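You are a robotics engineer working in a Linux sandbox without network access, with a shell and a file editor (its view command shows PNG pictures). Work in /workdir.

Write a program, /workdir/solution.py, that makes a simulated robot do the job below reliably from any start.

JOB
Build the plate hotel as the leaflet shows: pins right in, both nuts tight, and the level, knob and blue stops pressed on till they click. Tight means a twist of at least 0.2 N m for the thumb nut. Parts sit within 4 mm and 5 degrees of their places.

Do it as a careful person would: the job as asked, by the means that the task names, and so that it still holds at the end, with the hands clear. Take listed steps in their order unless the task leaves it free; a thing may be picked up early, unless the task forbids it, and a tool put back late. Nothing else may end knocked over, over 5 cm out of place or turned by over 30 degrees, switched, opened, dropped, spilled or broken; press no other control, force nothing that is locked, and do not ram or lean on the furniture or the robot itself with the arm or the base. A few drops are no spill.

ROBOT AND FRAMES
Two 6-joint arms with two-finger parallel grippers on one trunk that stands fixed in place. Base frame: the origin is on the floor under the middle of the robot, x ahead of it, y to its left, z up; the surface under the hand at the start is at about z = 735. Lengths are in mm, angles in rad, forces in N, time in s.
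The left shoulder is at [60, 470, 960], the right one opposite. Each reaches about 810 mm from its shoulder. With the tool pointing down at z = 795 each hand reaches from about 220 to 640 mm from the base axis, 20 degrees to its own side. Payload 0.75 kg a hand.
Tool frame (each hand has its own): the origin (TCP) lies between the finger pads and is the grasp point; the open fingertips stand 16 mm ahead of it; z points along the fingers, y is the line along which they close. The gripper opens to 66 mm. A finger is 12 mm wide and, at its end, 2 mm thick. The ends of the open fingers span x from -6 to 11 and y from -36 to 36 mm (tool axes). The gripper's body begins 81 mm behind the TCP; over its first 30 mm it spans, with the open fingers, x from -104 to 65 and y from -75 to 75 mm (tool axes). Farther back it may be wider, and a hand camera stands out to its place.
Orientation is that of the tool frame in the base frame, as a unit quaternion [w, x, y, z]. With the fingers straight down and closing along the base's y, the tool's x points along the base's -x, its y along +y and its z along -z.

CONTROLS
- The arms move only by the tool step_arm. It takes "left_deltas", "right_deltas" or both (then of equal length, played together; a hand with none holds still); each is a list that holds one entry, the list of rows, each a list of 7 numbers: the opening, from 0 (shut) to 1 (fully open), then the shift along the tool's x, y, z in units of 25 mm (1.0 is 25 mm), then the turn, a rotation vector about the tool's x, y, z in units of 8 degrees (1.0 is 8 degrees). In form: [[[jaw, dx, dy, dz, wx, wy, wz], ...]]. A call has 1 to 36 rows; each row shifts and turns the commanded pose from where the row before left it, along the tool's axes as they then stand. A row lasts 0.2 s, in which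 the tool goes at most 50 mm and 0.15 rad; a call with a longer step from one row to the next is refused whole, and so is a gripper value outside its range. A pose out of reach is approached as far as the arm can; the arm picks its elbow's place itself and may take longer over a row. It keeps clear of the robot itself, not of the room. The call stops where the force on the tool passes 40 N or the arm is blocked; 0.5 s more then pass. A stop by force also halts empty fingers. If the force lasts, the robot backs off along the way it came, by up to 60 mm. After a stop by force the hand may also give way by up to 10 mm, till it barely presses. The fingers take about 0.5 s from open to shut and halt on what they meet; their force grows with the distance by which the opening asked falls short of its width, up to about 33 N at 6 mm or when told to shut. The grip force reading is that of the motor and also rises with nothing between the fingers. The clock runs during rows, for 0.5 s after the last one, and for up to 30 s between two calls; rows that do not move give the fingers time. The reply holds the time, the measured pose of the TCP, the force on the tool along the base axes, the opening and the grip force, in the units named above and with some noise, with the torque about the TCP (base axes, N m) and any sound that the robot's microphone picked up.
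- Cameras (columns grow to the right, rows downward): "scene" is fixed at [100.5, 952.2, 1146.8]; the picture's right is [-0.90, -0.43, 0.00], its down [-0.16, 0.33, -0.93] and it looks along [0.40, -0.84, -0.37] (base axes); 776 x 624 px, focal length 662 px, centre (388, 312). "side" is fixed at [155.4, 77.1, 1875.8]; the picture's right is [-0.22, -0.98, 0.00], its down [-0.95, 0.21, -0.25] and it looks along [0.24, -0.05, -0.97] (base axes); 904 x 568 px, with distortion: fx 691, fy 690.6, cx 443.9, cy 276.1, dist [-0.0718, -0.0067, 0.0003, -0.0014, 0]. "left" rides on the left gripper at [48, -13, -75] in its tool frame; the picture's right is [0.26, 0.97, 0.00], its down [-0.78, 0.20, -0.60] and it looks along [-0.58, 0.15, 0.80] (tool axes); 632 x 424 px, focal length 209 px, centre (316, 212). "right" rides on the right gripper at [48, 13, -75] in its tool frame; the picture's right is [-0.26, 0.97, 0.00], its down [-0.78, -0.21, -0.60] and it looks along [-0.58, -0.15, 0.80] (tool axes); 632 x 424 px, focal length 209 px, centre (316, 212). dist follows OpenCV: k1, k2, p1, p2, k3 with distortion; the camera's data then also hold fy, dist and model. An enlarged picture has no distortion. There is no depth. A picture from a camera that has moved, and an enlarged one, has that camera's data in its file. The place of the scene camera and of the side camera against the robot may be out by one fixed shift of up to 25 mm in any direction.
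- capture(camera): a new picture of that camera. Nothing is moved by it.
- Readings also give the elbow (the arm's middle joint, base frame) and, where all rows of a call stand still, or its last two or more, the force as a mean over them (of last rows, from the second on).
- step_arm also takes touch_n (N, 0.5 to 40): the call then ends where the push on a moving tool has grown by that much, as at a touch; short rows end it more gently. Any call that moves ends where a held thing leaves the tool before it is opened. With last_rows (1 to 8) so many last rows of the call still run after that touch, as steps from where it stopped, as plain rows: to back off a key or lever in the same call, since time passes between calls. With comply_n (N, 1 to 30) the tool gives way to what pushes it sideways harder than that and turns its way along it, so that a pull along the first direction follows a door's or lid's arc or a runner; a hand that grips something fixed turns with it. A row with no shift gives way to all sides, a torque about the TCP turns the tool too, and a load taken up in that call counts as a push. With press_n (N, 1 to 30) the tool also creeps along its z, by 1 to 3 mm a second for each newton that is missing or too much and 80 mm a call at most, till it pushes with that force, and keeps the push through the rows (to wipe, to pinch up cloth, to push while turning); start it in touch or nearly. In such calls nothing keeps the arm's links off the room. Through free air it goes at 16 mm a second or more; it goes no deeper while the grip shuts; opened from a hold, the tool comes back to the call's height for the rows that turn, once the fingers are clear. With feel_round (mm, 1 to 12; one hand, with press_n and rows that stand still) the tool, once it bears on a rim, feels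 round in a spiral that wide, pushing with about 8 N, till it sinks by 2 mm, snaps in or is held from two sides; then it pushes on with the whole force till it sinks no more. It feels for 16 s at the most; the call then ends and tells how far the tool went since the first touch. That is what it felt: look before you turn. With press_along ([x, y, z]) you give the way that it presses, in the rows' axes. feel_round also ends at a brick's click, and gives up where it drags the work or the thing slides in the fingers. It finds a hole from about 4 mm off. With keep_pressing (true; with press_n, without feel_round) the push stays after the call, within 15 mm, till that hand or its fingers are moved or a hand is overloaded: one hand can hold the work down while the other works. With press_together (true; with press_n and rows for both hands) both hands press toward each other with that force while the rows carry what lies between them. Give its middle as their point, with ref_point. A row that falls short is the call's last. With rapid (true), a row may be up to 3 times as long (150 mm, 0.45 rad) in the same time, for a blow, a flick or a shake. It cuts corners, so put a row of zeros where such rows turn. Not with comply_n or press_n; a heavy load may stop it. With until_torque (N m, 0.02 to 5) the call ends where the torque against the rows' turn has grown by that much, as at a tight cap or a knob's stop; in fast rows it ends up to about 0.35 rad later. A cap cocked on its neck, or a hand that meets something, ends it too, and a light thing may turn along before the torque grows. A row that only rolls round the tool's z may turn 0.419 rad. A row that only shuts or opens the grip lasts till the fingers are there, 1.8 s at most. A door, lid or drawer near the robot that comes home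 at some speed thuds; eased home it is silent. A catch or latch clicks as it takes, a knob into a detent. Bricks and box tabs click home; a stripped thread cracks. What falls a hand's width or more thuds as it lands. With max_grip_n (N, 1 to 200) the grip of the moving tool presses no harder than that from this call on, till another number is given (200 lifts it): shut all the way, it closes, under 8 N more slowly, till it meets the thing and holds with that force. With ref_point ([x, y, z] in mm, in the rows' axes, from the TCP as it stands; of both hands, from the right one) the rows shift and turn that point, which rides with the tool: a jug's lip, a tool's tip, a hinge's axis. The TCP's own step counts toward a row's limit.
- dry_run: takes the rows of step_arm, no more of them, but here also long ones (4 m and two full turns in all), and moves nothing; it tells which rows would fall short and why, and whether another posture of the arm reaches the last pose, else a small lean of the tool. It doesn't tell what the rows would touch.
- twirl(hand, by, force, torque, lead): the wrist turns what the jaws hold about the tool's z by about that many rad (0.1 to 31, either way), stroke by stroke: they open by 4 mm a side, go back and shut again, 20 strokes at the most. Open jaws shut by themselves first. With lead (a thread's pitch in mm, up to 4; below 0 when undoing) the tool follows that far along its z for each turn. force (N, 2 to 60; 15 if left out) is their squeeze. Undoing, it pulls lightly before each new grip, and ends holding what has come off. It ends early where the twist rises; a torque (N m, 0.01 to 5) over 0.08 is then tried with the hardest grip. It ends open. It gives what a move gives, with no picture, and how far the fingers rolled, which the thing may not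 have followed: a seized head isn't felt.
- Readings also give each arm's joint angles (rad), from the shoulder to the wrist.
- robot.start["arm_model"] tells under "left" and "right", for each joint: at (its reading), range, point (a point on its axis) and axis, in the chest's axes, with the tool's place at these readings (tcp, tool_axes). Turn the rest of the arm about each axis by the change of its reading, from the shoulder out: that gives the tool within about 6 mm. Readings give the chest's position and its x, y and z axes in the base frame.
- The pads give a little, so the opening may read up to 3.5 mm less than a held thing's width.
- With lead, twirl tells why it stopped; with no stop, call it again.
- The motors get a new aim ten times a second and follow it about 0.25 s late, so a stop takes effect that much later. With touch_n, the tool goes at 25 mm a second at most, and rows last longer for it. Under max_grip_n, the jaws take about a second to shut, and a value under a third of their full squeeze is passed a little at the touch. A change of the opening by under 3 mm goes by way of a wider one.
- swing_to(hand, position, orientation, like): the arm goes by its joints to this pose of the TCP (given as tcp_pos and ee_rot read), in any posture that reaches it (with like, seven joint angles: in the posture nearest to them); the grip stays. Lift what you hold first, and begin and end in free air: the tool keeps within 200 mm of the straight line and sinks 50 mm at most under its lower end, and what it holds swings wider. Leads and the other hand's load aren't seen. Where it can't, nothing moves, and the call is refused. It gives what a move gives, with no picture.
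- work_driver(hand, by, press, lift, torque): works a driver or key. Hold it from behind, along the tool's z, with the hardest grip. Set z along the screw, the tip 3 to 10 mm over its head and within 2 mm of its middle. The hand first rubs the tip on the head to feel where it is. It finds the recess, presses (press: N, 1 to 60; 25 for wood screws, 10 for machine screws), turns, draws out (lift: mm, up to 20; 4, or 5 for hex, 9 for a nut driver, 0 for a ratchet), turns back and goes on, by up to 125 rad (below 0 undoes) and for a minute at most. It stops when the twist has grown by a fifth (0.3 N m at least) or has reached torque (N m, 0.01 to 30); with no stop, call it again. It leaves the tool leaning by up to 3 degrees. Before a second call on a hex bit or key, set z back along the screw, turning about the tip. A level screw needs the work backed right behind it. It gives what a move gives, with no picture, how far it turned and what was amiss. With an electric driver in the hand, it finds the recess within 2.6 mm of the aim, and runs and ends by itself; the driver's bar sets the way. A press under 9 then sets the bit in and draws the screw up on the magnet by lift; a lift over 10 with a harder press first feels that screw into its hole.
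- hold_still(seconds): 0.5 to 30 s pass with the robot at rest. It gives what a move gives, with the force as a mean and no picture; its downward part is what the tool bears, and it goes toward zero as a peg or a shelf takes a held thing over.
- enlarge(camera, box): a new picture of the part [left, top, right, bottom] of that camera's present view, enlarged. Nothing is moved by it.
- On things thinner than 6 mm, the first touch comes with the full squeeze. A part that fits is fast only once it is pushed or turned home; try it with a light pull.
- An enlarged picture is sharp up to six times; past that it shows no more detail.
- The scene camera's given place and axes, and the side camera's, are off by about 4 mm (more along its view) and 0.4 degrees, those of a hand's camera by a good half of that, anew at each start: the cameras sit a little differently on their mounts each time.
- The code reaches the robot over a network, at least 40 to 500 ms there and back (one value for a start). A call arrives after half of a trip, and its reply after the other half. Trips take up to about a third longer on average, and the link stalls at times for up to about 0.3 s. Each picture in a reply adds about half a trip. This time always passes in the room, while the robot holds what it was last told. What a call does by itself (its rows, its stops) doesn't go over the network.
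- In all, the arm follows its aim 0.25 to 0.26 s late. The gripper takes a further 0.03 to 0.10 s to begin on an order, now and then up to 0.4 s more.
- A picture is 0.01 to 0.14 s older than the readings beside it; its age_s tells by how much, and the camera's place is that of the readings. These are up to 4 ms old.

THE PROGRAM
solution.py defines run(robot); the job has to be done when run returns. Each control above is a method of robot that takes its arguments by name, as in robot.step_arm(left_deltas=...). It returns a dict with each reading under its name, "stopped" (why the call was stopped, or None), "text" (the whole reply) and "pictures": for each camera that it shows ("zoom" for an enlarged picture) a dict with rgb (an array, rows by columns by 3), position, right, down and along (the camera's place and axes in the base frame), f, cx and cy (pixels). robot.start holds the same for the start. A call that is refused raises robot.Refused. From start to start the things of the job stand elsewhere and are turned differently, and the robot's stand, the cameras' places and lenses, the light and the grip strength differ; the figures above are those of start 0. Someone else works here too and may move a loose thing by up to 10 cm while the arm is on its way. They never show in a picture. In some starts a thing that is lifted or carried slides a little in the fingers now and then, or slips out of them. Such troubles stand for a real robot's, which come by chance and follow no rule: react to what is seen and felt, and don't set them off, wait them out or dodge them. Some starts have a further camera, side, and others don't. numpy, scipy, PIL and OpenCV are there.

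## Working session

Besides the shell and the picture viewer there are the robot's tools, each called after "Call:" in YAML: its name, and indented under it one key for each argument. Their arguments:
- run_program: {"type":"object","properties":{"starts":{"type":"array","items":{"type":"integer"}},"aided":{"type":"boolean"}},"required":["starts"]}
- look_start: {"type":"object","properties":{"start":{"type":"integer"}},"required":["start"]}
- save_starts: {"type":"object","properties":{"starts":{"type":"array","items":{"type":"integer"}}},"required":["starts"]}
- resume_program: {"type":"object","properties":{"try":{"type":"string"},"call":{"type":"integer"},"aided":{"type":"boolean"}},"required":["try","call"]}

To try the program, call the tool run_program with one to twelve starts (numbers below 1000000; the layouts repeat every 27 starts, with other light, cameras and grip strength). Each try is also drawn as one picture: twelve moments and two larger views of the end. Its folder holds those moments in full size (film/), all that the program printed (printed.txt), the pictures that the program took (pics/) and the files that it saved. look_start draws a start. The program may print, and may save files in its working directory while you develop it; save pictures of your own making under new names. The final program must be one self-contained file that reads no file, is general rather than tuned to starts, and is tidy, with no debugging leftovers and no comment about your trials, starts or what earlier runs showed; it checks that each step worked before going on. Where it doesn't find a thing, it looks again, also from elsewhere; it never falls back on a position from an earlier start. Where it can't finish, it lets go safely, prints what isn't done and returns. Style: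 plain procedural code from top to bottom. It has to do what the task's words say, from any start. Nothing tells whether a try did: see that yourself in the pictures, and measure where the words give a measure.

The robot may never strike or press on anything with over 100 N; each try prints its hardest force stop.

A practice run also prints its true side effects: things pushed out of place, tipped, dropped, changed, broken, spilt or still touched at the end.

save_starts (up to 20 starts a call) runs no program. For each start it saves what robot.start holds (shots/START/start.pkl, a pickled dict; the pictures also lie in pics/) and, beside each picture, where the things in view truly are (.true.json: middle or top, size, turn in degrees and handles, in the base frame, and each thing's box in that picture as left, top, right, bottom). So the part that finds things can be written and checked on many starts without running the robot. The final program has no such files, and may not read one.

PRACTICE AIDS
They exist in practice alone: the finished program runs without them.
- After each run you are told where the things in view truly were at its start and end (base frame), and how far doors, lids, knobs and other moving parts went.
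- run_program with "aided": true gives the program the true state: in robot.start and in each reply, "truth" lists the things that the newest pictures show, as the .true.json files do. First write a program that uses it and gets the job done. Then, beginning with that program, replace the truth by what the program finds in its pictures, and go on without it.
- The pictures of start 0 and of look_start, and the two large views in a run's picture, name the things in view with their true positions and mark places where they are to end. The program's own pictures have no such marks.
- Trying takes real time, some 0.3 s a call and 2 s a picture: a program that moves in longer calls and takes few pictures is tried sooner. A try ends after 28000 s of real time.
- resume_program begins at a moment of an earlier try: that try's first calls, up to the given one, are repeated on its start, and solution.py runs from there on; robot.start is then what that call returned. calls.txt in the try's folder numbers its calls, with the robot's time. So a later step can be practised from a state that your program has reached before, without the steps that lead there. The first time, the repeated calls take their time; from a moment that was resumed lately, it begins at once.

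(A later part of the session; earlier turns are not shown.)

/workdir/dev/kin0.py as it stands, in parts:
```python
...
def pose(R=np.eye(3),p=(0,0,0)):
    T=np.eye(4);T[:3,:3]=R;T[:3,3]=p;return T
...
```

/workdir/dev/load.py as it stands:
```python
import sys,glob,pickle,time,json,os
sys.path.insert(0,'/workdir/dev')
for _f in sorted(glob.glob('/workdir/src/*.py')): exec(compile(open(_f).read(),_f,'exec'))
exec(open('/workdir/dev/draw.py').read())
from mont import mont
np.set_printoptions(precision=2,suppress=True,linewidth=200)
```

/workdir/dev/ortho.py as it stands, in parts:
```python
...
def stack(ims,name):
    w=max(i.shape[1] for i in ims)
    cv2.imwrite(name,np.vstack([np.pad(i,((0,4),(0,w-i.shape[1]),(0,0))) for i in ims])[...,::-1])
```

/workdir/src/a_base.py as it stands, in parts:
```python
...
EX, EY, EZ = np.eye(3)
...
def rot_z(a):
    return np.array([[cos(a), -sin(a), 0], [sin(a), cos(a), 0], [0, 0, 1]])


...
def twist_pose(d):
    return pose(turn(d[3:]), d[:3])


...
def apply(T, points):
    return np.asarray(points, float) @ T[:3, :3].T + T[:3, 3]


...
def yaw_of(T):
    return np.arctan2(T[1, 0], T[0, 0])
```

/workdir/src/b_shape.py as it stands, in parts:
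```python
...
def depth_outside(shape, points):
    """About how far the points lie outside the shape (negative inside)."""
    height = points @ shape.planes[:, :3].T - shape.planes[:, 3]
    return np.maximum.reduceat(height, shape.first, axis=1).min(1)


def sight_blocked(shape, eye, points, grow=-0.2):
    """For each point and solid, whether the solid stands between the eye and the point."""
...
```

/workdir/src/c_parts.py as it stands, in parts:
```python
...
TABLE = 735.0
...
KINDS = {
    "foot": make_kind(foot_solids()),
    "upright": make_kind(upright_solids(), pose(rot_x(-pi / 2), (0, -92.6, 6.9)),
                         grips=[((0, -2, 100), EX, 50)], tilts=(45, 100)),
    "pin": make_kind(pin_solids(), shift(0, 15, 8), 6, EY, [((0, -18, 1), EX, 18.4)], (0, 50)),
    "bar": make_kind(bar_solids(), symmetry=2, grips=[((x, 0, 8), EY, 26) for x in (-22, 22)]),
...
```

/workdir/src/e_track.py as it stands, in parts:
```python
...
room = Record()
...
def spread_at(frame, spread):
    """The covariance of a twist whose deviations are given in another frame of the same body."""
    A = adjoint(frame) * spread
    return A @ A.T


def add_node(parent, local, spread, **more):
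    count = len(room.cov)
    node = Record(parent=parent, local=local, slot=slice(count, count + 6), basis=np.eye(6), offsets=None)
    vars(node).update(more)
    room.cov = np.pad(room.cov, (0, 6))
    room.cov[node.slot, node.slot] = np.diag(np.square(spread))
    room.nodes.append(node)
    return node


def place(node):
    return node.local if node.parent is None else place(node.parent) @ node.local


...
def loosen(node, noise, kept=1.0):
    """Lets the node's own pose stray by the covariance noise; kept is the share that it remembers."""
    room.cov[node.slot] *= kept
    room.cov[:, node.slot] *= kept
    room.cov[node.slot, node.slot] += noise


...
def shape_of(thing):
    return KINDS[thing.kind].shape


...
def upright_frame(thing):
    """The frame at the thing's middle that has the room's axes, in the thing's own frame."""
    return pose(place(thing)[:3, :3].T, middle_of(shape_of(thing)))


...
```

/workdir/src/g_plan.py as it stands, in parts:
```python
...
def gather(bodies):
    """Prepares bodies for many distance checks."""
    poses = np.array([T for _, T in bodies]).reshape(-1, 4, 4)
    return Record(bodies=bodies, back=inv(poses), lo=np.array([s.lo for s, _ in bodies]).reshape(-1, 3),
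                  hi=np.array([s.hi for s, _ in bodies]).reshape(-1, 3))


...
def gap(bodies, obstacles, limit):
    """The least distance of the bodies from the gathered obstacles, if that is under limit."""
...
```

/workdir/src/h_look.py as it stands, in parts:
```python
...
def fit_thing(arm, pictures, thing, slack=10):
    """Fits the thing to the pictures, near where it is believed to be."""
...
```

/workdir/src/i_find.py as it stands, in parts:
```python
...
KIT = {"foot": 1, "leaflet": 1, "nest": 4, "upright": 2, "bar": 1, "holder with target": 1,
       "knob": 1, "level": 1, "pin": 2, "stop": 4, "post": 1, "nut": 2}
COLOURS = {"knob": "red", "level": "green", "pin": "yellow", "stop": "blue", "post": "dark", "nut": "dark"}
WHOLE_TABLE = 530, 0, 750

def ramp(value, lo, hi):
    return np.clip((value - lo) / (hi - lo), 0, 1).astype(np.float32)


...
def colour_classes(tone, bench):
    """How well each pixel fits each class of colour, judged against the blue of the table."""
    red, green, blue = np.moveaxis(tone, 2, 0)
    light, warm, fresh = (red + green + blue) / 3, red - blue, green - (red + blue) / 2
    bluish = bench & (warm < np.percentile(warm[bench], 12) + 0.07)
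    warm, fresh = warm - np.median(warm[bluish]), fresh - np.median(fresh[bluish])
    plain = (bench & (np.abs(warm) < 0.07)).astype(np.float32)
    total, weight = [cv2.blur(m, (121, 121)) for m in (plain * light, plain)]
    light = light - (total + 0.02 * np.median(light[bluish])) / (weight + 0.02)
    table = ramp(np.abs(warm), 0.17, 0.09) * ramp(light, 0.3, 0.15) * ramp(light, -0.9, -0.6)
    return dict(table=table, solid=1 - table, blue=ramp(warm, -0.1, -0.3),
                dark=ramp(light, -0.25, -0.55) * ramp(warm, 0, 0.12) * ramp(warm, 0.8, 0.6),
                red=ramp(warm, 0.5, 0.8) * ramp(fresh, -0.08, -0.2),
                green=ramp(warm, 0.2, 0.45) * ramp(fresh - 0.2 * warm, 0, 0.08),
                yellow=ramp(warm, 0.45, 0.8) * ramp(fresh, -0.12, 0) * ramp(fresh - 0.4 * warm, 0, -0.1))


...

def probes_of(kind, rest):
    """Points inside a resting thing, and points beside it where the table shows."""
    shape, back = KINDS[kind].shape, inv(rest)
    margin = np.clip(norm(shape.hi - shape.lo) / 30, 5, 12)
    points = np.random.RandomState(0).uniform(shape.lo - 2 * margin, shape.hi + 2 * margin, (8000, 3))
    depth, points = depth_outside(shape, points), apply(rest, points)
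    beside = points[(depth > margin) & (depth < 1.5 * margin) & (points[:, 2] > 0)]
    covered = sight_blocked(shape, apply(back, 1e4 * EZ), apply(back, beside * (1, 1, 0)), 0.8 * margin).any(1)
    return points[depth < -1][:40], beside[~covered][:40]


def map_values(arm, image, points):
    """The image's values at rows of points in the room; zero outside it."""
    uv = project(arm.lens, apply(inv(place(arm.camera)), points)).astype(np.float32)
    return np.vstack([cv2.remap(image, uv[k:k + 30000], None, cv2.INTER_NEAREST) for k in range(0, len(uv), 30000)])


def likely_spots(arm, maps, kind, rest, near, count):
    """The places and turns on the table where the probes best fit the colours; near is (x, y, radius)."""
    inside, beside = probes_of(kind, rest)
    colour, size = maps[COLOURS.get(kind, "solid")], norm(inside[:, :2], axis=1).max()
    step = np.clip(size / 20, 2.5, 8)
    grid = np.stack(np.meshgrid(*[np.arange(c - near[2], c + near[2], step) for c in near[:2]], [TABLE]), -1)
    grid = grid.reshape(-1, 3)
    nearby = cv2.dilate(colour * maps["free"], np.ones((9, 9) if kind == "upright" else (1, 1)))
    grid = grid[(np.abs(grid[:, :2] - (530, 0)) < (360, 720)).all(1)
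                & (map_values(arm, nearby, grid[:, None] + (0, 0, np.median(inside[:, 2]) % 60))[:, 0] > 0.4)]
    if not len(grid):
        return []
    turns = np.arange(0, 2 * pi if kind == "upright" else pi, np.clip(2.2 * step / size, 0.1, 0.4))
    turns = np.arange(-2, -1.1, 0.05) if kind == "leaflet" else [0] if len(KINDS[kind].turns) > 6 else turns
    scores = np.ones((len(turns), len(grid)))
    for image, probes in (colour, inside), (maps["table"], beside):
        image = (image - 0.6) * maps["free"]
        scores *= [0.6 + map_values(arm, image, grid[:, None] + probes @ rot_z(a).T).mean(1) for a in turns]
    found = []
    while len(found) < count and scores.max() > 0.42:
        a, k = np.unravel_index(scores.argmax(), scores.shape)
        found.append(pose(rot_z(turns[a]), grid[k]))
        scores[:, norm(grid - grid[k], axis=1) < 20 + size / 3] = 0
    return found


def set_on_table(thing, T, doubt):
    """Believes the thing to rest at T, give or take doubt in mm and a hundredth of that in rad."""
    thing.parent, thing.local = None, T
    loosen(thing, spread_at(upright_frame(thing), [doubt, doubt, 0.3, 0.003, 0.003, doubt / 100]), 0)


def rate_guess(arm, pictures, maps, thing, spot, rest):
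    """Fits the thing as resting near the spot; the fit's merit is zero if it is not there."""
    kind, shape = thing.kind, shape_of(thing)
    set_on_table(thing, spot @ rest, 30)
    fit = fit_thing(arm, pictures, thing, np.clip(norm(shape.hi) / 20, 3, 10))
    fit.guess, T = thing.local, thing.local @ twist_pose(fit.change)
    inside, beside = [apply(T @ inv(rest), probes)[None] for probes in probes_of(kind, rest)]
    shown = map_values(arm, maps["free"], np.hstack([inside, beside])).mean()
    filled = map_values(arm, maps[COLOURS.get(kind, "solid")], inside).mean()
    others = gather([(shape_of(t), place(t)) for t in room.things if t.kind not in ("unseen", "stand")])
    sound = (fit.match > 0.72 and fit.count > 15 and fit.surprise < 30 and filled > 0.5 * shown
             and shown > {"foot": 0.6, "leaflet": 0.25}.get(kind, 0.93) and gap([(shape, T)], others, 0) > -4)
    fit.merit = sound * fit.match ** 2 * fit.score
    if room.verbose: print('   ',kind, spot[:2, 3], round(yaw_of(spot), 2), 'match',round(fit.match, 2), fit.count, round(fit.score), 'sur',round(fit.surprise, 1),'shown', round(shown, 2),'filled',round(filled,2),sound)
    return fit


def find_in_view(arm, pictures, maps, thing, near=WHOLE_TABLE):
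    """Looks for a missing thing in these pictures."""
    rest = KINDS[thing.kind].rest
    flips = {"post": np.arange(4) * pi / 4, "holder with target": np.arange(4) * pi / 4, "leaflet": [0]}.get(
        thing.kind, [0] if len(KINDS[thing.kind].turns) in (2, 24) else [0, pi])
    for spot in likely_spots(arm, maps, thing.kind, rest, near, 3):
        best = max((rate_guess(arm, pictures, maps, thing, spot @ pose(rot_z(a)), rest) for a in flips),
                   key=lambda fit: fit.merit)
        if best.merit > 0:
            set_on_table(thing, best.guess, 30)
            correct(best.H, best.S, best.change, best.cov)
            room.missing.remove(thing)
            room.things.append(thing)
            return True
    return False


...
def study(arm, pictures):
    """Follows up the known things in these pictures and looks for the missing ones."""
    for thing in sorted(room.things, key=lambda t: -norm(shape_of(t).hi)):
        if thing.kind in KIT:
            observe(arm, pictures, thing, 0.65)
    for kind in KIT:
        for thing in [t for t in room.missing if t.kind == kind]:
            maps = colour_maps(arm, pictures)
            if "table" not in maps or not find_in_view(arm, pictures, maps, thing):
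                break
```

```bash
cd /workdir && sed -i 's/node = Record(parent=parent, local=local, slot=slice(count, count + 6), basis/node = Record(slot=slice(count, count + 6), parent=parent, local=local, basis/' src/e_track.py && python dev/t_find.py 1 3 2>&1 | cut -c1-150 | head -90
```

```text
    foot [428.  -6.] 1.4 match 0.09 384 53 sur 5.9 shown 0.8 filled 0.95 False
    foot [428.  -6.] -1.74 match 0.29 387 163 sur 8.1 shown 0.84 filled 0.92 False
    foot [700. 250.] 1.4 match 0.25 173 69 sur 5.4 shown 0.59 filled 0.82 False
    foot [700. 250.] -1.74 match 0.49 128 57 sur 2.5 shown 0.45 filled 0.82 False
    foot [620. 674.] 3.1 match 0.0 189 27 sur 0.1 shown 0.4 filled 0.5 False
    foot [620. 674.] -0.04 match 0.17 63 19 sur 0.5 shown 0.32 filled 0.45 False
    leaflet [348.  18.] -1.2 match 0.03 115 7 sur 1.7 shown 0.48 filled 0.8 False
    leaflet [588. 210.] -1.35 match 0.22 68 9 sur 0.2 shown 0.39 filled 0.28 False
    leaflet [364. 130.] -2.0 match 0.07 125 9 sur 1.2 shown 0.68 filled 0.7 False
    nest [ 456.39 -243.77] 3.08 match 0.27 234 81 sur 3.0 shown 1.0 filled 0.84 False
    nest [ 456.39 -243.77] -0.06 match 0.25 244 82 sur 1.8 shown 1.0 filled 0.74 False
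    nest [464.89 287.98] 0.0 match 0.18 278 51 sur 0.7 shown 1.0 filled 0.86 False
    nest [464.89 287.98] 3.14 match 0.19 257 62 sur 5.2 shown 1.0 filled 0.74 False
    nest [656.32 411.34] 2.75 match 0.25 140 48 sur 0.5 shown 0.69 filled 0.9 False
    nest [656.32 411.34] -0.39 match 0.36 131 55 sur 2.2 shown 0.66 filled 0.91 False
    upright [456.22 297.05] 0.11 match 0.84 266 255 sur 3.2 shown 1.0 filled 0.97 True
    upright [456.22 297.05] -3.03 match 0.61 274 201 sur 5.1 shown 1.0 filled 0.99 False
    upright [ 508.58 -300.64] 0.0 match 0.59 213 141 sur 1.0 shown 1.0 filled 0.96 False
    upright [ 508.58 -300.64] 3.14 match 0.85 190 183 sur 1.2 shown 1.0 filled 0.98 True
    bar [ 635.5 -485.8] 1.87 match 0.25 76 18 sur 0.3 shown 1.0 filled 0.8 False
    bar [572.6   63.57] 1.76 match 0.34 96 41 sur 0.2 shown 1.0 filled 0.98 False
    bar [ 501.31 -179.66] 0.11 match 0.46 101 35 sur 0.2 shown 1.0 filled 1.0 False
    holder with target [417.5 265. ] 1.04 match 0.09 169 17 sur 0.3 shown 1.0 filled 0.69 False
    holder with target [417.5 265. ] 1.83 match 0.23 203 53 sur 1.9 shown 1.0 filled 0.86 False
    holder with target [417.5 265. ] 2.61 match 0.13 119 23 sur 0.7 shown 0.82 filled 0.78 False
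    holder with target [417.5 265. ] -2.89 match 0.23 185 49 sur 0.5 shown 0.98 filled 0.31 False
    holder with target [522.5 460. ] 1.04 match 0.13 205 38 sur 0.6 shown 1.0 filled 0.7 False
    holder with target [522.5 460. ] 1.83 match 0.18 185 43 sur 0.5 shown 1.0 filled 0.62 False
    holder with target [522.5 460. ] 2.61 match 0.16 189 44 sur 0.3 shown 1.0 filled 0.57 False
    holder with target [522.5 460. ] -2.89 match 0.16 176 38 sur 2.9 shown 1.0 filled 0.34 False
    holder with target [432.5 475. ] 0.21 match 0.14 214 53 sur 0.6 shown 1.0 filled 0.87 False
    holder with target [432.5 475. ] 0.99 match 0.13 233 46 sur 0.3 shown 1.0 filled 0.69 False
    holder with target [432.5 475. ] 1.78 match 0.21 214 51 sur 6.7 shown 1.0 filled 0.64 False
    holder with target [432.5 475. ] 2.56 match 0.17 198 54 sur 0.1 shown 0.99 filled 0.81 False
    knob [522.5 462.5] 0.0 match 0.95 62 45 sur 0.2 shown 1.0 filled 0.95 True
    level [630.  397.5] 0.0 match 0.51 35 14 sur 0.0 shown 1.0 filled 0.89 False
    stop [572.5 282.5] 0.0 match 0.9 30 20 sur 0.0 shown 1.0 filled 1.0 True
    stop [585.  217.5] 0.0 match 0.93 28 19 sur 0.0 shown 1.0 filled 1.0 True
    stop [590. 225.] 0.0 match 0.92 13 9 sur 0.1 shown 0.42 filled 1.0 False
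    stop [585. 290.] 0.0 match 0.0 19 0 sur 0.0 shown 0.66 filled 0.6 False
    post [ 620.  -222.5] 2.3 match 0.22 50 12 sur 0.3 shown 0.55 filled 0.66 False
    post [ 620.  -222.5] 3.08 match 0.32 44 11 sur 0.5 shown 0.38 filled 0.51 False
    post [ 620.  -222.5] -2.42 match 0.13 54 9 sur 0.1 shown 0.51 filled 0.51 False
    post [ 620.  -222.5] -1.63 match 0.42 33 11 sur 0.6 shown 0.49 filled 0.47 False
    post [630.  192.5] 2.95 match 0.24 152 37 sur 0.3 shown 1.0 filled 0.5 False
    post [630.  192.5] -2.55 match 0.2 157 23 sur 0.4 shown 1.0 filled 0.62 False
    post [630.  192.5] -1.76 match 0.17 114 23 sur 1.8 shown 1.0 filled 0.49 False
    post [630.  192.5] -0.97 match 0.19 115 25 sur 0.2 shown 1.0 filled 0.56 False
    post [570.  -72.5] 1.97 match 0.45 155 78 sur 0.8 shown 1.0 filled 0.88 False
    post [570.  -72.5] 2.75 match 0.13 119 15 sur 0.0 shown 0.95 filled 0.88 False
    post [570.  -72.5] -2.74 match 0.28 119 32 sur 0.1 shown 0.94 filled 0.94 False
    post [570.  -72.5] -1.96 match 0.25 122 48 sur 0.6 shown 0.98 filled 0.93 False
    nut [635. 195.] 0.0 match 1.0 30 27 sur 0.1 shown 1.0 filled 0.87 True
    nut [ 622.5 -230. ] 0.0 match 0.96 28 24 sur 0.2 shown 0.74 filled 0.99 False
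    nut [ 587.5 -435. ] 0.0 match 0.44 36 13 sur 0.1 shown 1.0 filled 0.83 False
    nut [615. 380.] 0.0 match 0.87 38 27 sur 0.4 shown 1.0 filled 0.25 False
0 left ['upright', 'upright', 'knob', 'stop', 'stop', 'nut']
    foot [452. -22.] 1.5 match 0.21 297 137 sur 7.9 shown 0.62 filled 0.98 False
    foot [452. -22.] -1.64 match 0.44 209 142 sur 5.2 shown 0.55 filled 0.95 False
    foot [476. 666.] 3.1 match 0.0 347 30 sur 0.3 shown 0.78 filled 1.0 False
    foot [476. 666.] -0.04 match 0.0 247 27 sur 0.3 shown 0.79 filled 0.95 False
    foot [444.  58.] 3.1 match 0.08 319 52 sur 0.4 shown 0.65 filled 0.75 False
    foot [444.  58.] -0.04 match 0.14 355 74 sur 0.8 shown 0.82 filled 0.52 False
    leaflet [332. 618.] -1.85 match 0.11 140 23 sur 4.4 shown 0.75 filled 0.72 False
    leaflet [372.  18.] -1.45 match 0.43 100 39 sur 0.4 shown 0.49 filled 0.72 False
    leaflet [428. 714.] -2.0 match 0.0 82 0 sur 0.0 shown 0.52 filled 0.62 False
    nest [371.31 487.91] 1.54 match 0.87 284 279 sur 5.1 shown 1.0 filled 1.0 True
    nest [371.31 487.91] -1.6 match 0.67 293 234 sur 5.3 shown 1.0 filled 0.93 False
    nest [354.29 275.21] 1.65 match 0.8 244 201 sur 2.0 shown 1.0 filled 0.92 True
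    nest [354.29 275.21] -1.49 match 0.92 253 229 sur 1.5 shown 1.0 filled 1.0 True
    nest [286.23 -56.6 ] 2.86 match 0.22 255 72 sur 0.4 shown 0.89 filled 0.73 False
    nest [286.23 -56.6 ] -0.28 match 0.26 260 88 sur 0.2 shown 0.91 filled 0.6 False
    nest [481.91 139.09] 1.43 match 0.13 208 38 sur 0.7 shown 0.8 filled 0.88 False
    nest [481.91 139.09] -1.71 match 0.17 219 61 sur 1.0 shown 0.84 filled 0.9 False
    nest [298.99  -1.3 ] 2.75 match 0.24 268 74 sur 0.9 shown 0.95 filled 0.53 False
    nest [298.99  -1.3 ] -0.39 match 0.27 283 101 sur 1.2 shown 0.95 filled 0.68 False
    bar [287.43 -37.08] 1.21 match 0.98 125 148 sur 1.2 shown 1.0 filled 0.99 True
    holder with target [282.5 112.5] 0.62 match 0.18 197 42 sur 0.4 shown 1.0 filled 0.56 False
    holder with target [282.5 112.5] 1.41 match 0.18 215 42 sur 3.8 shown 1.0 filled 0.55 False
    holder with target [282.5 112.5] 2.2 match 0.06 207 12 sur 4.2 shown 1.0 filled 0.25 False
    holder with target [282.5 112.5] 2.98 match 0.08 182 28 sur 0.4 shown 0.85 filled 0.4 False
    holder with target [632.5 390. ] 0.62 match 0.31 64 25 sur 0.3 shown 0.49 filled 0.48 False
    holder with target [632.5 390. ] 1.41 match 0.28 54 19 sur 0.1 shown 0.49 filled 0.53 False
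    holder with target [632.5 390. ] 2.2 match 0.36 44 13 sur 0.7 shown 0.42 filled 0.72 False
    holder with target [632.5 390. ] 2.98 match 0.22 37 9 sur 1.5 shown 0.24 filled 0.2 False
    holder with target [545. 135.] 2.91 match 0.25 139 37 sur 0.6 shown 0.99 filled 0.76 False
    holder with target [545. 135.] -2.58 match 0.06 142 7 sur 0.2 shown 0.91 filled 0.92 False
    holder with target [545. 135.] -1.8 match 0.06 139 27 sur 0.5 shown 0.99 filled 0.67 False
    holder with target [545. 135.] -1.01 match 0.06 131 30 sur 3.9 shown 0.82 filled 0.98 False
    level [277.5 102.5] 0.0 match 0.28 47 15 sur 0.0 shown 1.0 filled 0.69 False
```

View /workdir/v/a.png

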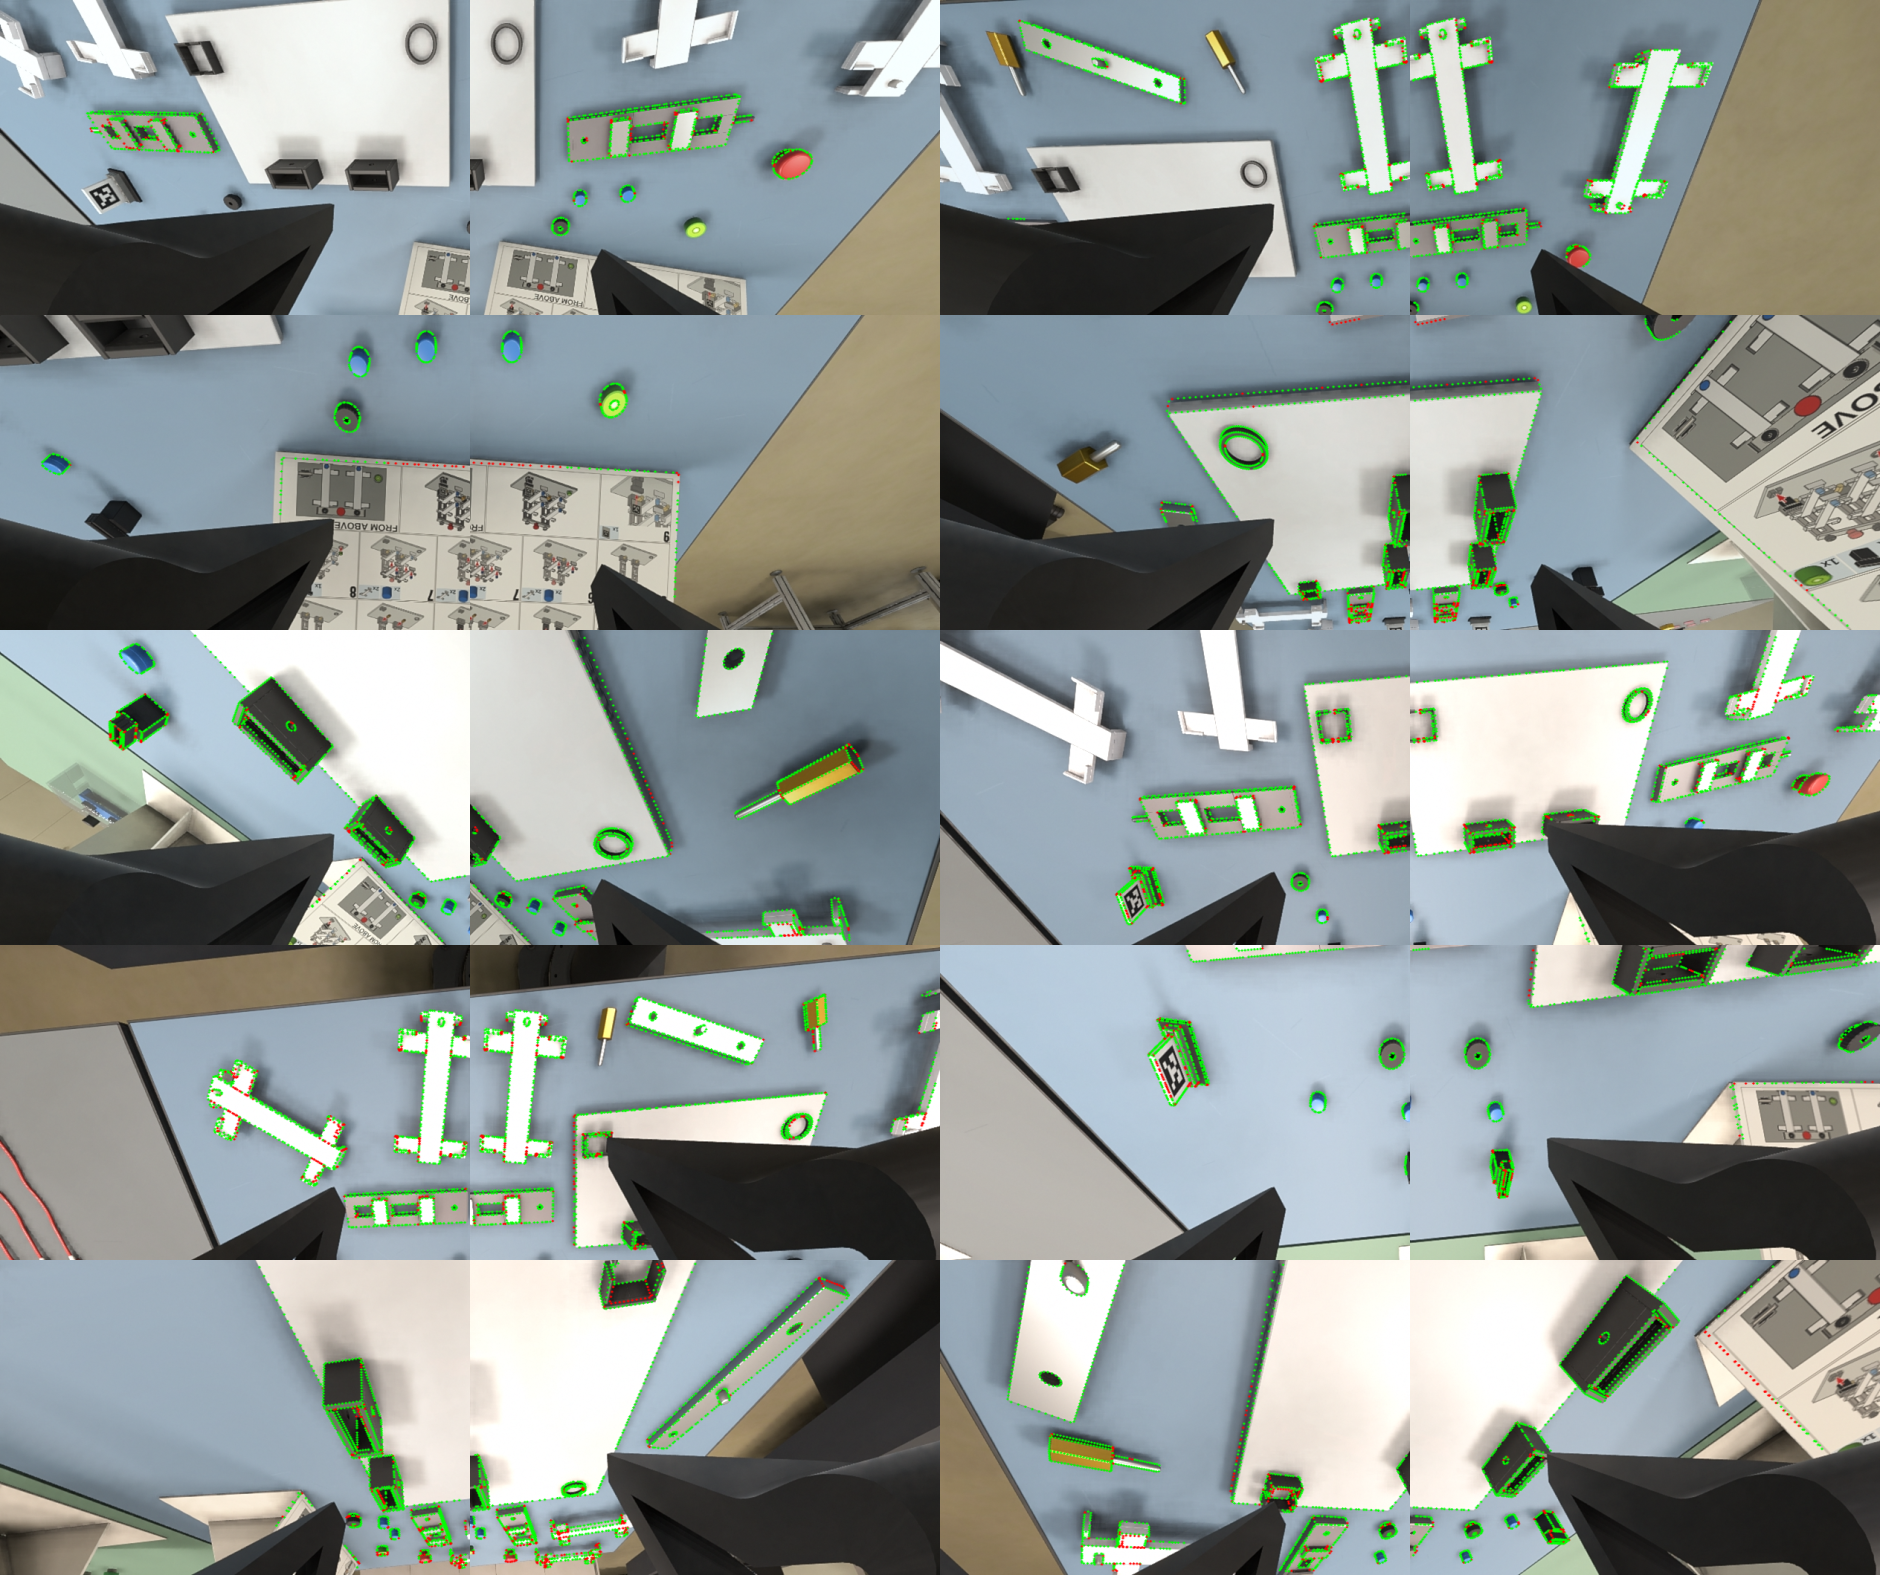

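```bash
cd /workdir && python - <<'EOF'
p='src/i_find.py';s=open(p).read()
s=s.replace('''                green=ramp(warm, 0.2, 0.45) * ramp(fresh - 0.2 * warm, 0, 0.08),
                yellow=ramp(warm, 0.45, 0.8) * ramp(fresh, -0.12, 0) * ramp(fresh - 0.4 * warm, 0, -0.1))''',
'''                green=ramp(warm, 0.15, 0.35) * ramp(fresh - 0.5 * warm, -0.17, -0.08) * ramp(fresh, 0.04, 0.12),
                yellow=ramp(warm, 0.4, 0.65) * ramp(fresh, -0.06, 0.04) * ramp(fresh - 0.5 * warm, -0.08, -0.17))''')
a=s.index('def probes_of');b=s.index('def map_values')
s=s[:a]+'''def probes_of(kind, rest):
    """Pairs of a colour and points of a resting thing that show it: first inside it, then beside it."""
    shape, back = KINDS[kind].shape, inv(rest)
    large = kind in ("foot", "leaflet")
    margin, top = (7, 70) if large else (5, np.inf)
    points = np.random.RandomState(0).uniform(shape.lo - 2 * margin, shape.hi + 2 * margin, (20000, 3))
    depth, feet = depth_outside(shape, points), apply(back, apply(rest, points) * (1, 1, 0))
    covered = sight_blocked(shape, apply(back, 1e4 * EZ), feet, 0.8 * margin).any(1)
    rim = np.minimum(points - shape.lo, shape.hi - points)[:, shape.hi - shape.lo > 100].min(1, initial=99)
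    points = apply(rest, points)
    low = (points[:, 2] > 0) & (points[:, 2] < top)
    inside = points[(depth < -1) & low & ((rim > 5) & (rim < 16) if large else True)]
    beside = points[(depth > margin) & (depth < 1.5 * margin) & low & ~covered]
    probes = [(COLOURS.get(kind, "solid"), inside[:40]), ("table", beside[:40])]
    return probes + [("dark", points[(depth < 0) & (points[:, 2] > 22)][:24])] * (kind == "foot")


'''+s[b:]
a=s.index('def likely_spots');b=s.index('    found = []\n    while len(found)')
s=s[:a]+'''def likely_spots(arm, maps, probes, turns, near, count):
    """The places and turns on the table where the probes best fit the colours; near is (x, y, radius)."""
    colour, inside = probes[0]
    size = norm(inside[:, :2], axis=1).max()
    step = np.clip(size / 20, 2.5, 7)
    grid = np.stack(np.meshgrid(*[np.arange(c - near[2], c + near[2], step) for c in near[:2]], [TABLE]), -1)
    grid = grid.reshape(-1, 3)
    nearby = cv2.dilate(maps[colour] * maps["free"], np.ones((9, 9) if size > 90 else (1, 1)))
    grid = grid[(np.abs(grid[:, :2] - (530, 0)) < (360, 720)).all(1)
                & (map_values(arm, nearby, grid[:, None] + np.percentile(inside[:, 2], 25) * EZ)[:, 0] > 0.4)]
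    if not len(grid):
        return []
    turns = np.arange(*turns, np.clip(2.2 * step / size, 0.07, 0.4))
    scores = np.ones((len(turns), len(grid)))
    for colour, points in probes:
        image = (maps[colour] - 0.6) * maps["free"]
        scores *= [1 + map_values(arm, image, grid[:, None] + points @ rot_z(a).T).mean(1) / 0.6 for a in turns]
'''+s[b:]
s=s.replace("scores.max() > 0.42","scores.max() > 1.25")
s=s.replace('''    loosen(thing, spread_at(upright_frame(thing), [doubt, doubt, 0.3, 0.003, 0.003, doubt / 100]), 0)''',
'''    level = [5, 0.04, 0.04] if thing.kind == "leaflet" else [0.3, 0.003, 0.003]
    loosen(thing, spread_at(upright_frame(thing), [doubt, doubt, *level, doubt / 100]), 0)''')
a=s.index('def rate_guess');b=s.index('        if best.merit')
s=s[:a]+'''def rate_guess(arm, pictures, maps, thing, spot, rest, probes):
    """Fits the thing as resting near the spot; the fit's merit is zero if it is not there."""
    kind, shape = thing.kind, shape_of(thing)
    set_on_table(thing, spot @ rest, 30)
    fit = fit_thing(arm, pictures, thing, np.clip(norm(shape.hi) / 20, 3, 10))
    fit.guess, T = thing.local, thing.local @ twist_pose(fit.change)
    inside, beside = [apply(T @ inv(rest), points)[None] for _, points in probes[:2]]
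    shown = map_values(arm, maps["free"], np.hstack([inside, beside])).mean()
    filled = map_values(arm, maps[probes[0][0]], inside).mean()
    others = gather([(shape_of(t), place(t)) for t in room.things if t.kind not in ("unseen", "stand")])
    sound = (fit.match > 0.72 and fit.count > 15 and fit.surprise < 30 and filled > 0.45 * shown
             and shown > {"foot": 0.6, "leaflet": 0.6}.get(kind, 0.93) and gap([(shape, T)], others, 0) > -4)
    fit.merit = sound * fit.match ** 2 * fit.score
    if room.verbose: print('   ',kind, spot[:2, 3], round(yaw_of(spot), 2), 'match',round(fit.match, 2), fit.count, round(fit.score), 'sur',round(fit.surprise, 1),'shown', round(shown, 2),'filled',round(filled,2),sound)
    return fit


def find_in_view(arm, pictures, maps, thing, near=WHOLE_TABLE):
    """Looks for a missing thing in these pictures."""
    kind, rest = thing.kind, KINDS[thing.kind].rest
    probes = probes_of(kind, rest)
    turns, flips = SEARCH.get(kind, ((0, 0.01), [0]))
    for spot in likely_spots(arm, maps, probes, turns, near, 3):
        best = max((rate_guess(arm, pictures, maps, thing, spot @ pose(rot_z(a)), rest, probes) for a in flips),
                   key=lambda fit: fit.merit)
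'''+s[b:]
s=s.replace('''WHOLE_TABLE =''','''SEARCH = {"foot": ((0, 2 * pi), [0]), "leaflet": ((-2, -1.1), [0]), "bar": ((0, pi), [0]),
          **dict.fromkeys(("nest", "upright", "pin"), ((0, pi), [0, pi])),
          **dict.fromkeys(("post", "holder with target"), ((0, pi), [0, 0.5, -0.5]))}
WHOLE_TABLE =''')
s=s.replace("if thing.kind in KIT:","if thing.kind in KIT and thing.kind != \"leaflet\":")
open(p,'w').write(s)
EOF
python dev/t_find.py 1 3 2>&1 | grep -E "foot|pin|leaf|^[0-9]|\|" | cut -c1-450 | head -60;python dev/t_find.py 0 8 11 15 19 23
```

```text
    foot [431.  -1.] -1.51 match 0.92 415 466 sur 4.4 shown 0.82 filled 0.98 True
    leaflet [704. 328.] -1.7 match 0.7 46 25 sur 0.3 shown 0.78 filled 0.88 False
    leaflet [690. 237.] -1.17 match 0.14 63 7 sur 0.8 shown 1.0 filled 0.46 False
    leaflet [487. 209.] -1.47 match 0.29 91 18 sur 0.1 shown 0.62 filled 0.83 False
0 left ['foot', 'upright', 'upright', 'knob', 'level', 'stop', 'stop', 'nut']
    leaflet [ 263. -127.] -1.77 match 0.32 73 16 sur 0.7 shown 0.59 filled 0.29 False
    leaflet [424. 650.] -1.55 match 0.2 64 11 sur 0.1 shown 0.72 filled 0.91 False
    leaflet [312. 650.] -1.62 match 0.08 115 10 sur 0.4 shown 0.64 filled 0.71 False
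    pin [277.5 105. ] 2.35 match 0.44 78 55 sur 2.5 shown 0.94 filled 0.77 False
    pin [277.5 105. ] -0.79 match 0.56 79 56 sur 1.5 shown 1.0 filled 0.75 False
    pin [ 277.5 -155. ] 0.98 match 0.54 76 51 sur 2.6 shown 0.91 filled 0.95 False
    pin [ 277.5 -155. ] -2.16 match 0.75 76 65 sur 2.7 shown 1.0 filled 0.95 True
    pin [277.5 105. ] 2.35 match 0.45 77 55 sur 2.4 shown 0.94 filled 0.77 False
    pin [277.5 105. ] -0.79 match 0.56 79 53 sur 1.2 shown 1.0 filled 0.75 False
1 left ['nest', 'nest', 'bar', 'pin']
    leaflet [704. 293.] -1.7 match 0.77 77 44 sur 0.5 shown 1.0 filled 1.0 True
2 left ['leaflet', 'stop']
    pin [282.5 105. ] 2.35 match 0.19 100 17 sur 0.1 shown 1.0 filled 0.83 False
    pin [282.5 105. ] -0.79 match 0.22 117 21 sur 0.1 shown 1.0 filled 0.58 False
3 left ['stop', 'nut']
    pin [285. 100.] 1.96 match 0.61 112 89 sur 4.3 shown 0.94 filled 0.95 False
    pin [285. 100.] -1.18 match 0.94 113 116 sur 4.1 shown 1.0 filled 0.95 True
4 left ['pin', 'post']
5 right ['holder with target']
6 right ['nest', 'nest']
7 right []
8 right []
9 right []
3 22 s missing [] [array([ 1.1, -0.1, -0. , -1.2, -5.6, -2.2]), array([-2.2, -0.1, -0.2,  2.7,  1.9,  4.2])] 1.6
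  foot 13,-1,-1 | upri 8,-2,-1 | upri 18,0,-1 | stop 19,-2,0 | stop 17,-2,0 | nut 18,-4,0 | nest 18,2,-1 | nest 22,3,-1 | bar 12,2,179 | pin 10,2,0 | stop@[ 672. -231.] | stop@[ 643. -344.] | nut 10,-4,-0 | pin 15,2,-1 | post 12,-7,178 | hold 7,-5,180 | nest 9,0,-1 | nest 6,-1,-1
8 22 s missing ['post'] [array([ 0. ,  0.1,  0. , -0.7, -0.6, -1.6]), array([ 0.1,  0.3, -0.2, -1. ,  0. , -3. ])] -1.8
  foot 0,2,-0 | upri 0,1,-0 | upri 0,2,0 | stop 1,2,-0 | stop 0,2,-0 | nut 1,2,0 | nest 0,2,0 | nest 0,3,0 | bar -0,2,180 | pin 0,2,-0 | pin -0,1,-1 | stop@[ 657. -213.] | nut 1,1,0 | hold 1,-0,-180 | stop@[ 600. -361.] | nest 1,0,-0 | nest 0,-1,0
11 28 s missing ['pin'] [array([ 0. , -0.7,  0.8,  0.5, -1.3, -0. ]), array([-1.6, -0.3, -0.3,  5. ,  0.5, -2.1])] -1.8
  nest 1,1,-0 | upri 1,0,0 | upri 1,1,0 | stop 0,2,-0 | stop 1,2,-0 | stop@[ 564. -439.] | post 1,-1,-0 | nut 1,1,-0 | nest 1,2,-0 | bar 0,1,0 | pin 0,1,1 | foot 1,1,0 | hold 1,-0,-180 | nest 1,0,1 | nest 1,-0,-0 | stop@[ 675. -257.] | nut 2,1,0
15 28 s missing [] [array([-0.1,  0.2, -0.5,  1.1, -1.7,  3.8]), array([ 0.8, -0.7,  0.8, -3.9, -1.1, -0.8])] -2.3
  upri 2,-8,-1 | upri 8,-6,-0 | bar 5,-6,180 | pin 6,-6,-0 | stop 7,-7,0 | nut 8,-6,-0 | nest 9,-5,-0 | nest 7,-4,-1 | pin 3,-6,-1 | stop 9,-6,0 | foot 5,-8,-0 | hold 1,-7,179 | nut 4,-9,0 | nest 3,-6,-1 | nest 1,-7,-1 | stop@[ 685. -343.] | stop@[ 686. -302.] | post 3,-11,179
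19 21 s missing ['nest'] [array([-1.8, -0.7,  0.4,  2.9,  4.1,  2.7]), array([ 1.2, -0.6,  0.2,  0.1, -1.9, -0.4])] -3.4
  foot -6,2,1 | upri -3,1,1 | upri -11,3,1 | stop -10,4,-0 | stop -8,3,0 | nut -9,2,-0 | nut -3,2,0 | nest -10,1,1 | nest -13,1,1 | bar -7,-1,-179 | pin -9,-0,-0 | pin -6,-1,0 | hold -1,2,1 | stop@[ 569. -188.] | stop@[ 634. -172.] | post 1,-0,-179 | nest -2,-1,1
23 25 s missing ['nest'] [array([ 0. , -0.3,  0.4,  1.5, -0.4,  3.7]), array([ 0.1, -0.3,  0.8, -1.6, -0.1,  0.3])] -3.8
  foot -7,-7,-1 | upri -10,-8,-1 | upri -4,-6,-1 | stop -3,-6,-0 | stop@[ 453. -293.] | stop -4,-8,0 | nut -3,-7,0 | nest -4,-5,-1 | bar -7,-4,179 | pin -6,-4,-1 | pin -9,-5,-1 | nut -8,-9,-0 | stop@[ 591. -313.] | hold -10,-9,179 | nest -9,-6,-0 | nest -12,-7,-0 | post -10,-11,1
```

```bash
cd /workdir && python - <<'EOF'
p='src/i_find.py';s=open(p).read()
s=s.replace('''          **dict.fromkeys(("nest", "upright", "pin"), ((0, pi), [0, pi])),''','''          **dict.fromkeys(("nest", "upright"), ((0, pi), [0, pi])),
          "pin": ((0, pi), [a + b for a in (0, pi) for b in (0, 0.4, -0.4)]),''')
open(p,'w').write(s)
EOF
python dev/t_find.py 1 23 2>&1 | grep -E "nest|^[0-9]" | cut -c1-150 | awk '!/match 0.[0-4]/' | head -40; python dev/t_find.py 1 8 2>&1 | grep -E "post.*-4[0-9][0-9]" | cut -c1-150 | head;  python dev/t_find.py 1 19 2>&1 | grep -E "nest|^[0-9]" | cut -c1-150 | awk '!/match 0.[0-4]/' | head -30
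```

```text
    nest [410.78 439.1 ] 1.43 match 0.88 267 279 sur 2.5 shown 0.89 filled 0.95 False
0 left ['foot', 'upright', 'upright', 'knob', 'level', 'stop', 'stop', 'stop', 'nut']
    nest [312.75 217.48] 1.54 match 0.78 249 233 sur 4.0 shown 1.0 filled 0.82 True
    nest [312.75 217.48] -1.6 match 0.92 260 271 sur 4.1 shown 1.0 filled 1.0 True
    nest [393.73 430.58] 1.32 match 0.85 218 217 sur 2.4 shown 0.79 filled 1.0 False
1 left ['nest', 'bar', 'pin', 'pin']
2 left ['leaflet', 'nut']
3 left ['stop']
4 left []
    nest [ 376.68 -477.23] 0.55 match 0.88 221 214 sur 1.6 shown 0.76 filled 0.8 False
    nest [ 338.32 -281.18] 1.76 match 0.69 140 117 sur 2.1 shown 0.59 filled 0.45 False
    nest [ 338.32 -281.18] -1.38 match 0.96 107 122 sur 2.2 shown 0.42 filled 0.4 False
5 right ['holder with target']
    nest [ 338.32 -272.65] 1.65 match 0.79 225 179 sur 3.8 shown 0.99 filled 0.82 True
    nest [ 338.32 -272.65] -1.49 match 0.93 240 214 sur 3.8 shown 1.0 filled 1.0 True
    nest [ 368.16 -472.97] 0.66 match 0.87 267 241 sur 1.5 shown 1.0 filled 1.0 True
    nest [ 368.16 -472.97] -2.48 match 0.69 265 197 sur 1.8 shown 1.0 filled 0.87 False
6 right ['nest', 'nest']
7 right ['post']
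8 right []
9 right []
23 25 s missing ['nest'] [array([-0. , -0.4,  0.4,  1.5, -0.4,  3.7]), array([ 0.1, -0.4,  0.8, -1.6, -0.2,  0.2])] -4.0
  foot -6,-6,-1 | upri -9,-8,-1 | upri -3,-6,-1 | stop -3,-6,-0 | stop@[ 454. -293.] | stop -3,-8,0 | nut -3,-7,0 | nest -4,-5,-0 | bar -7,-4,179 | pi
    post [ 555.  -482.5] 1.97 match 0.5 12 5 sur 1.6 shown 0.3 filled 0.13 False
    post [ 555.  -482.5] 2.47 match 0.75 12 7 sur 1.1 shown 0.3 filled 0.16 False
    post [ 555.  -482.5] 1.47 match 0.31 13 3 sur 1.3 shown 0.29 filled 0.2 False
    post [ 782.5 -475. ] 1.64 match 0.35 116 55 sur 0.9 shown 1.0 filled 0.86 False
    post [ 782.5 -475. ] 2.14 match 0.27 120 58 sur 1.9 shown 1.0 filled 0.77 False
    post [ 782.5 -475. ] 1.14 match 0.27 107 38 sur 1.4 shown 1.0 filled 0.85 False
    post [ 807.5 -485. ] 1.64 match 0.2 111 31 sur 0.7 shown 1.0 filled 0.76 False
    post [ 807.5 -485. ] 2.14 match 0.11 111 10 sur 0.2 shown 1.0 filled 0.55 False
    post [ 807.5 -485. ] 1.14 match 0.12 110 21 sur 0.3 shown 1.0 filled 0.73 False
0 left ['foot', 'leaflet', 'upright', 'upright', 'knob', 'level', 'stop', 'stop', 'nut', 'nut']
    nest [270.13 311.24] 1.54 match 0.78 246 217 sur 2.3 shown 1.0 filled 0.82 True
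    nest [270.13 311.24] -1.6 match 0.92 262 251 sur 1.7 shown 0.94 filled 1.0 True
    nest [274.39 520.08] 2.09 match 0.87 271 253 sur 1.5 shown 0.99 filled 1.0 True
1 left ['nest', 'nest', 'bar', 'pin', 'pin']
    nest [871.08 102.4 ] 1.32 match 0.88 24 31 sur 0.1 shown 0.28 filled 1.0 False
    nest [871.08 102.4 ] -1.82 match 0.83 24 31 sur 0.2 shown 0.2 filled 1.0 False
2 left []
3 left ['holder with target']
    nest [862.55 311.24] 2.2 match 0.69 26 21 sur 0.3 shown 0.4 filled 0.97 False
    nest [862.55 311.24] -0.94 match 0.66 32 19 sur 0.3 shown 0.46 filled 0.95 False
    nest [687.81 213.22] -0.94 match 0.54 71 32 sur 0.4 shown 0.56 filled 0.8 False
4 left []
5 right ['stop', 'stop', 'post']
    nest [ 291.44 -349.37] 1.98 match 0.79 256 215 sur 2.5 shown 1.0 filled 0.82 True
    nest [ 291.44 -349.37] -1.16 match 0.89 269 243 sur 3.0 shown 0.94 filled 1.0 True
    nest [ 282.92 -178.89] 1.54 match 0.7 260 218 sur 1.5 shown 0.96 filled 0.82 False
    nest [ 282.92 -178.89] -1.6 match 0.89 241 241 sur 1.5 shown 0.89 filled 1.0 False
    nest [ 236.04 -191.68] -1.38 match 0.55 131 82 sur 0.7 shown 0.6 filled 0.52 False
6 right ['nest']
7 right []
    nest [ 291.44 -174.63] 1.54 match 0.72 185 128 sur 6.3 shown 0.45 filled 0.4 False
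    nest [ 291.44 -174.63] -1.6 match 0.91 159 141 sur 6.6 shown 0.29 filled 0.28 False
8 right []
9 right []
19 21 s missing ['nest'] [array([-1.7, -0.7,  0.5,  2.9,  4.1,  2.7]), array([ 1.3, -0.6,  0.4,  0.1, -1.9, -0.4])] -3.8
  foot -8,1,1 | upri -5,-1,1 | upri -14,2,1 | stop -12,2,-0 | stop -11,2,0 | nut -11,1,-0 | nut -5,1,0 | nest -13,-1,1 | nest -16,0,1 | bar -9,-2,-179
```

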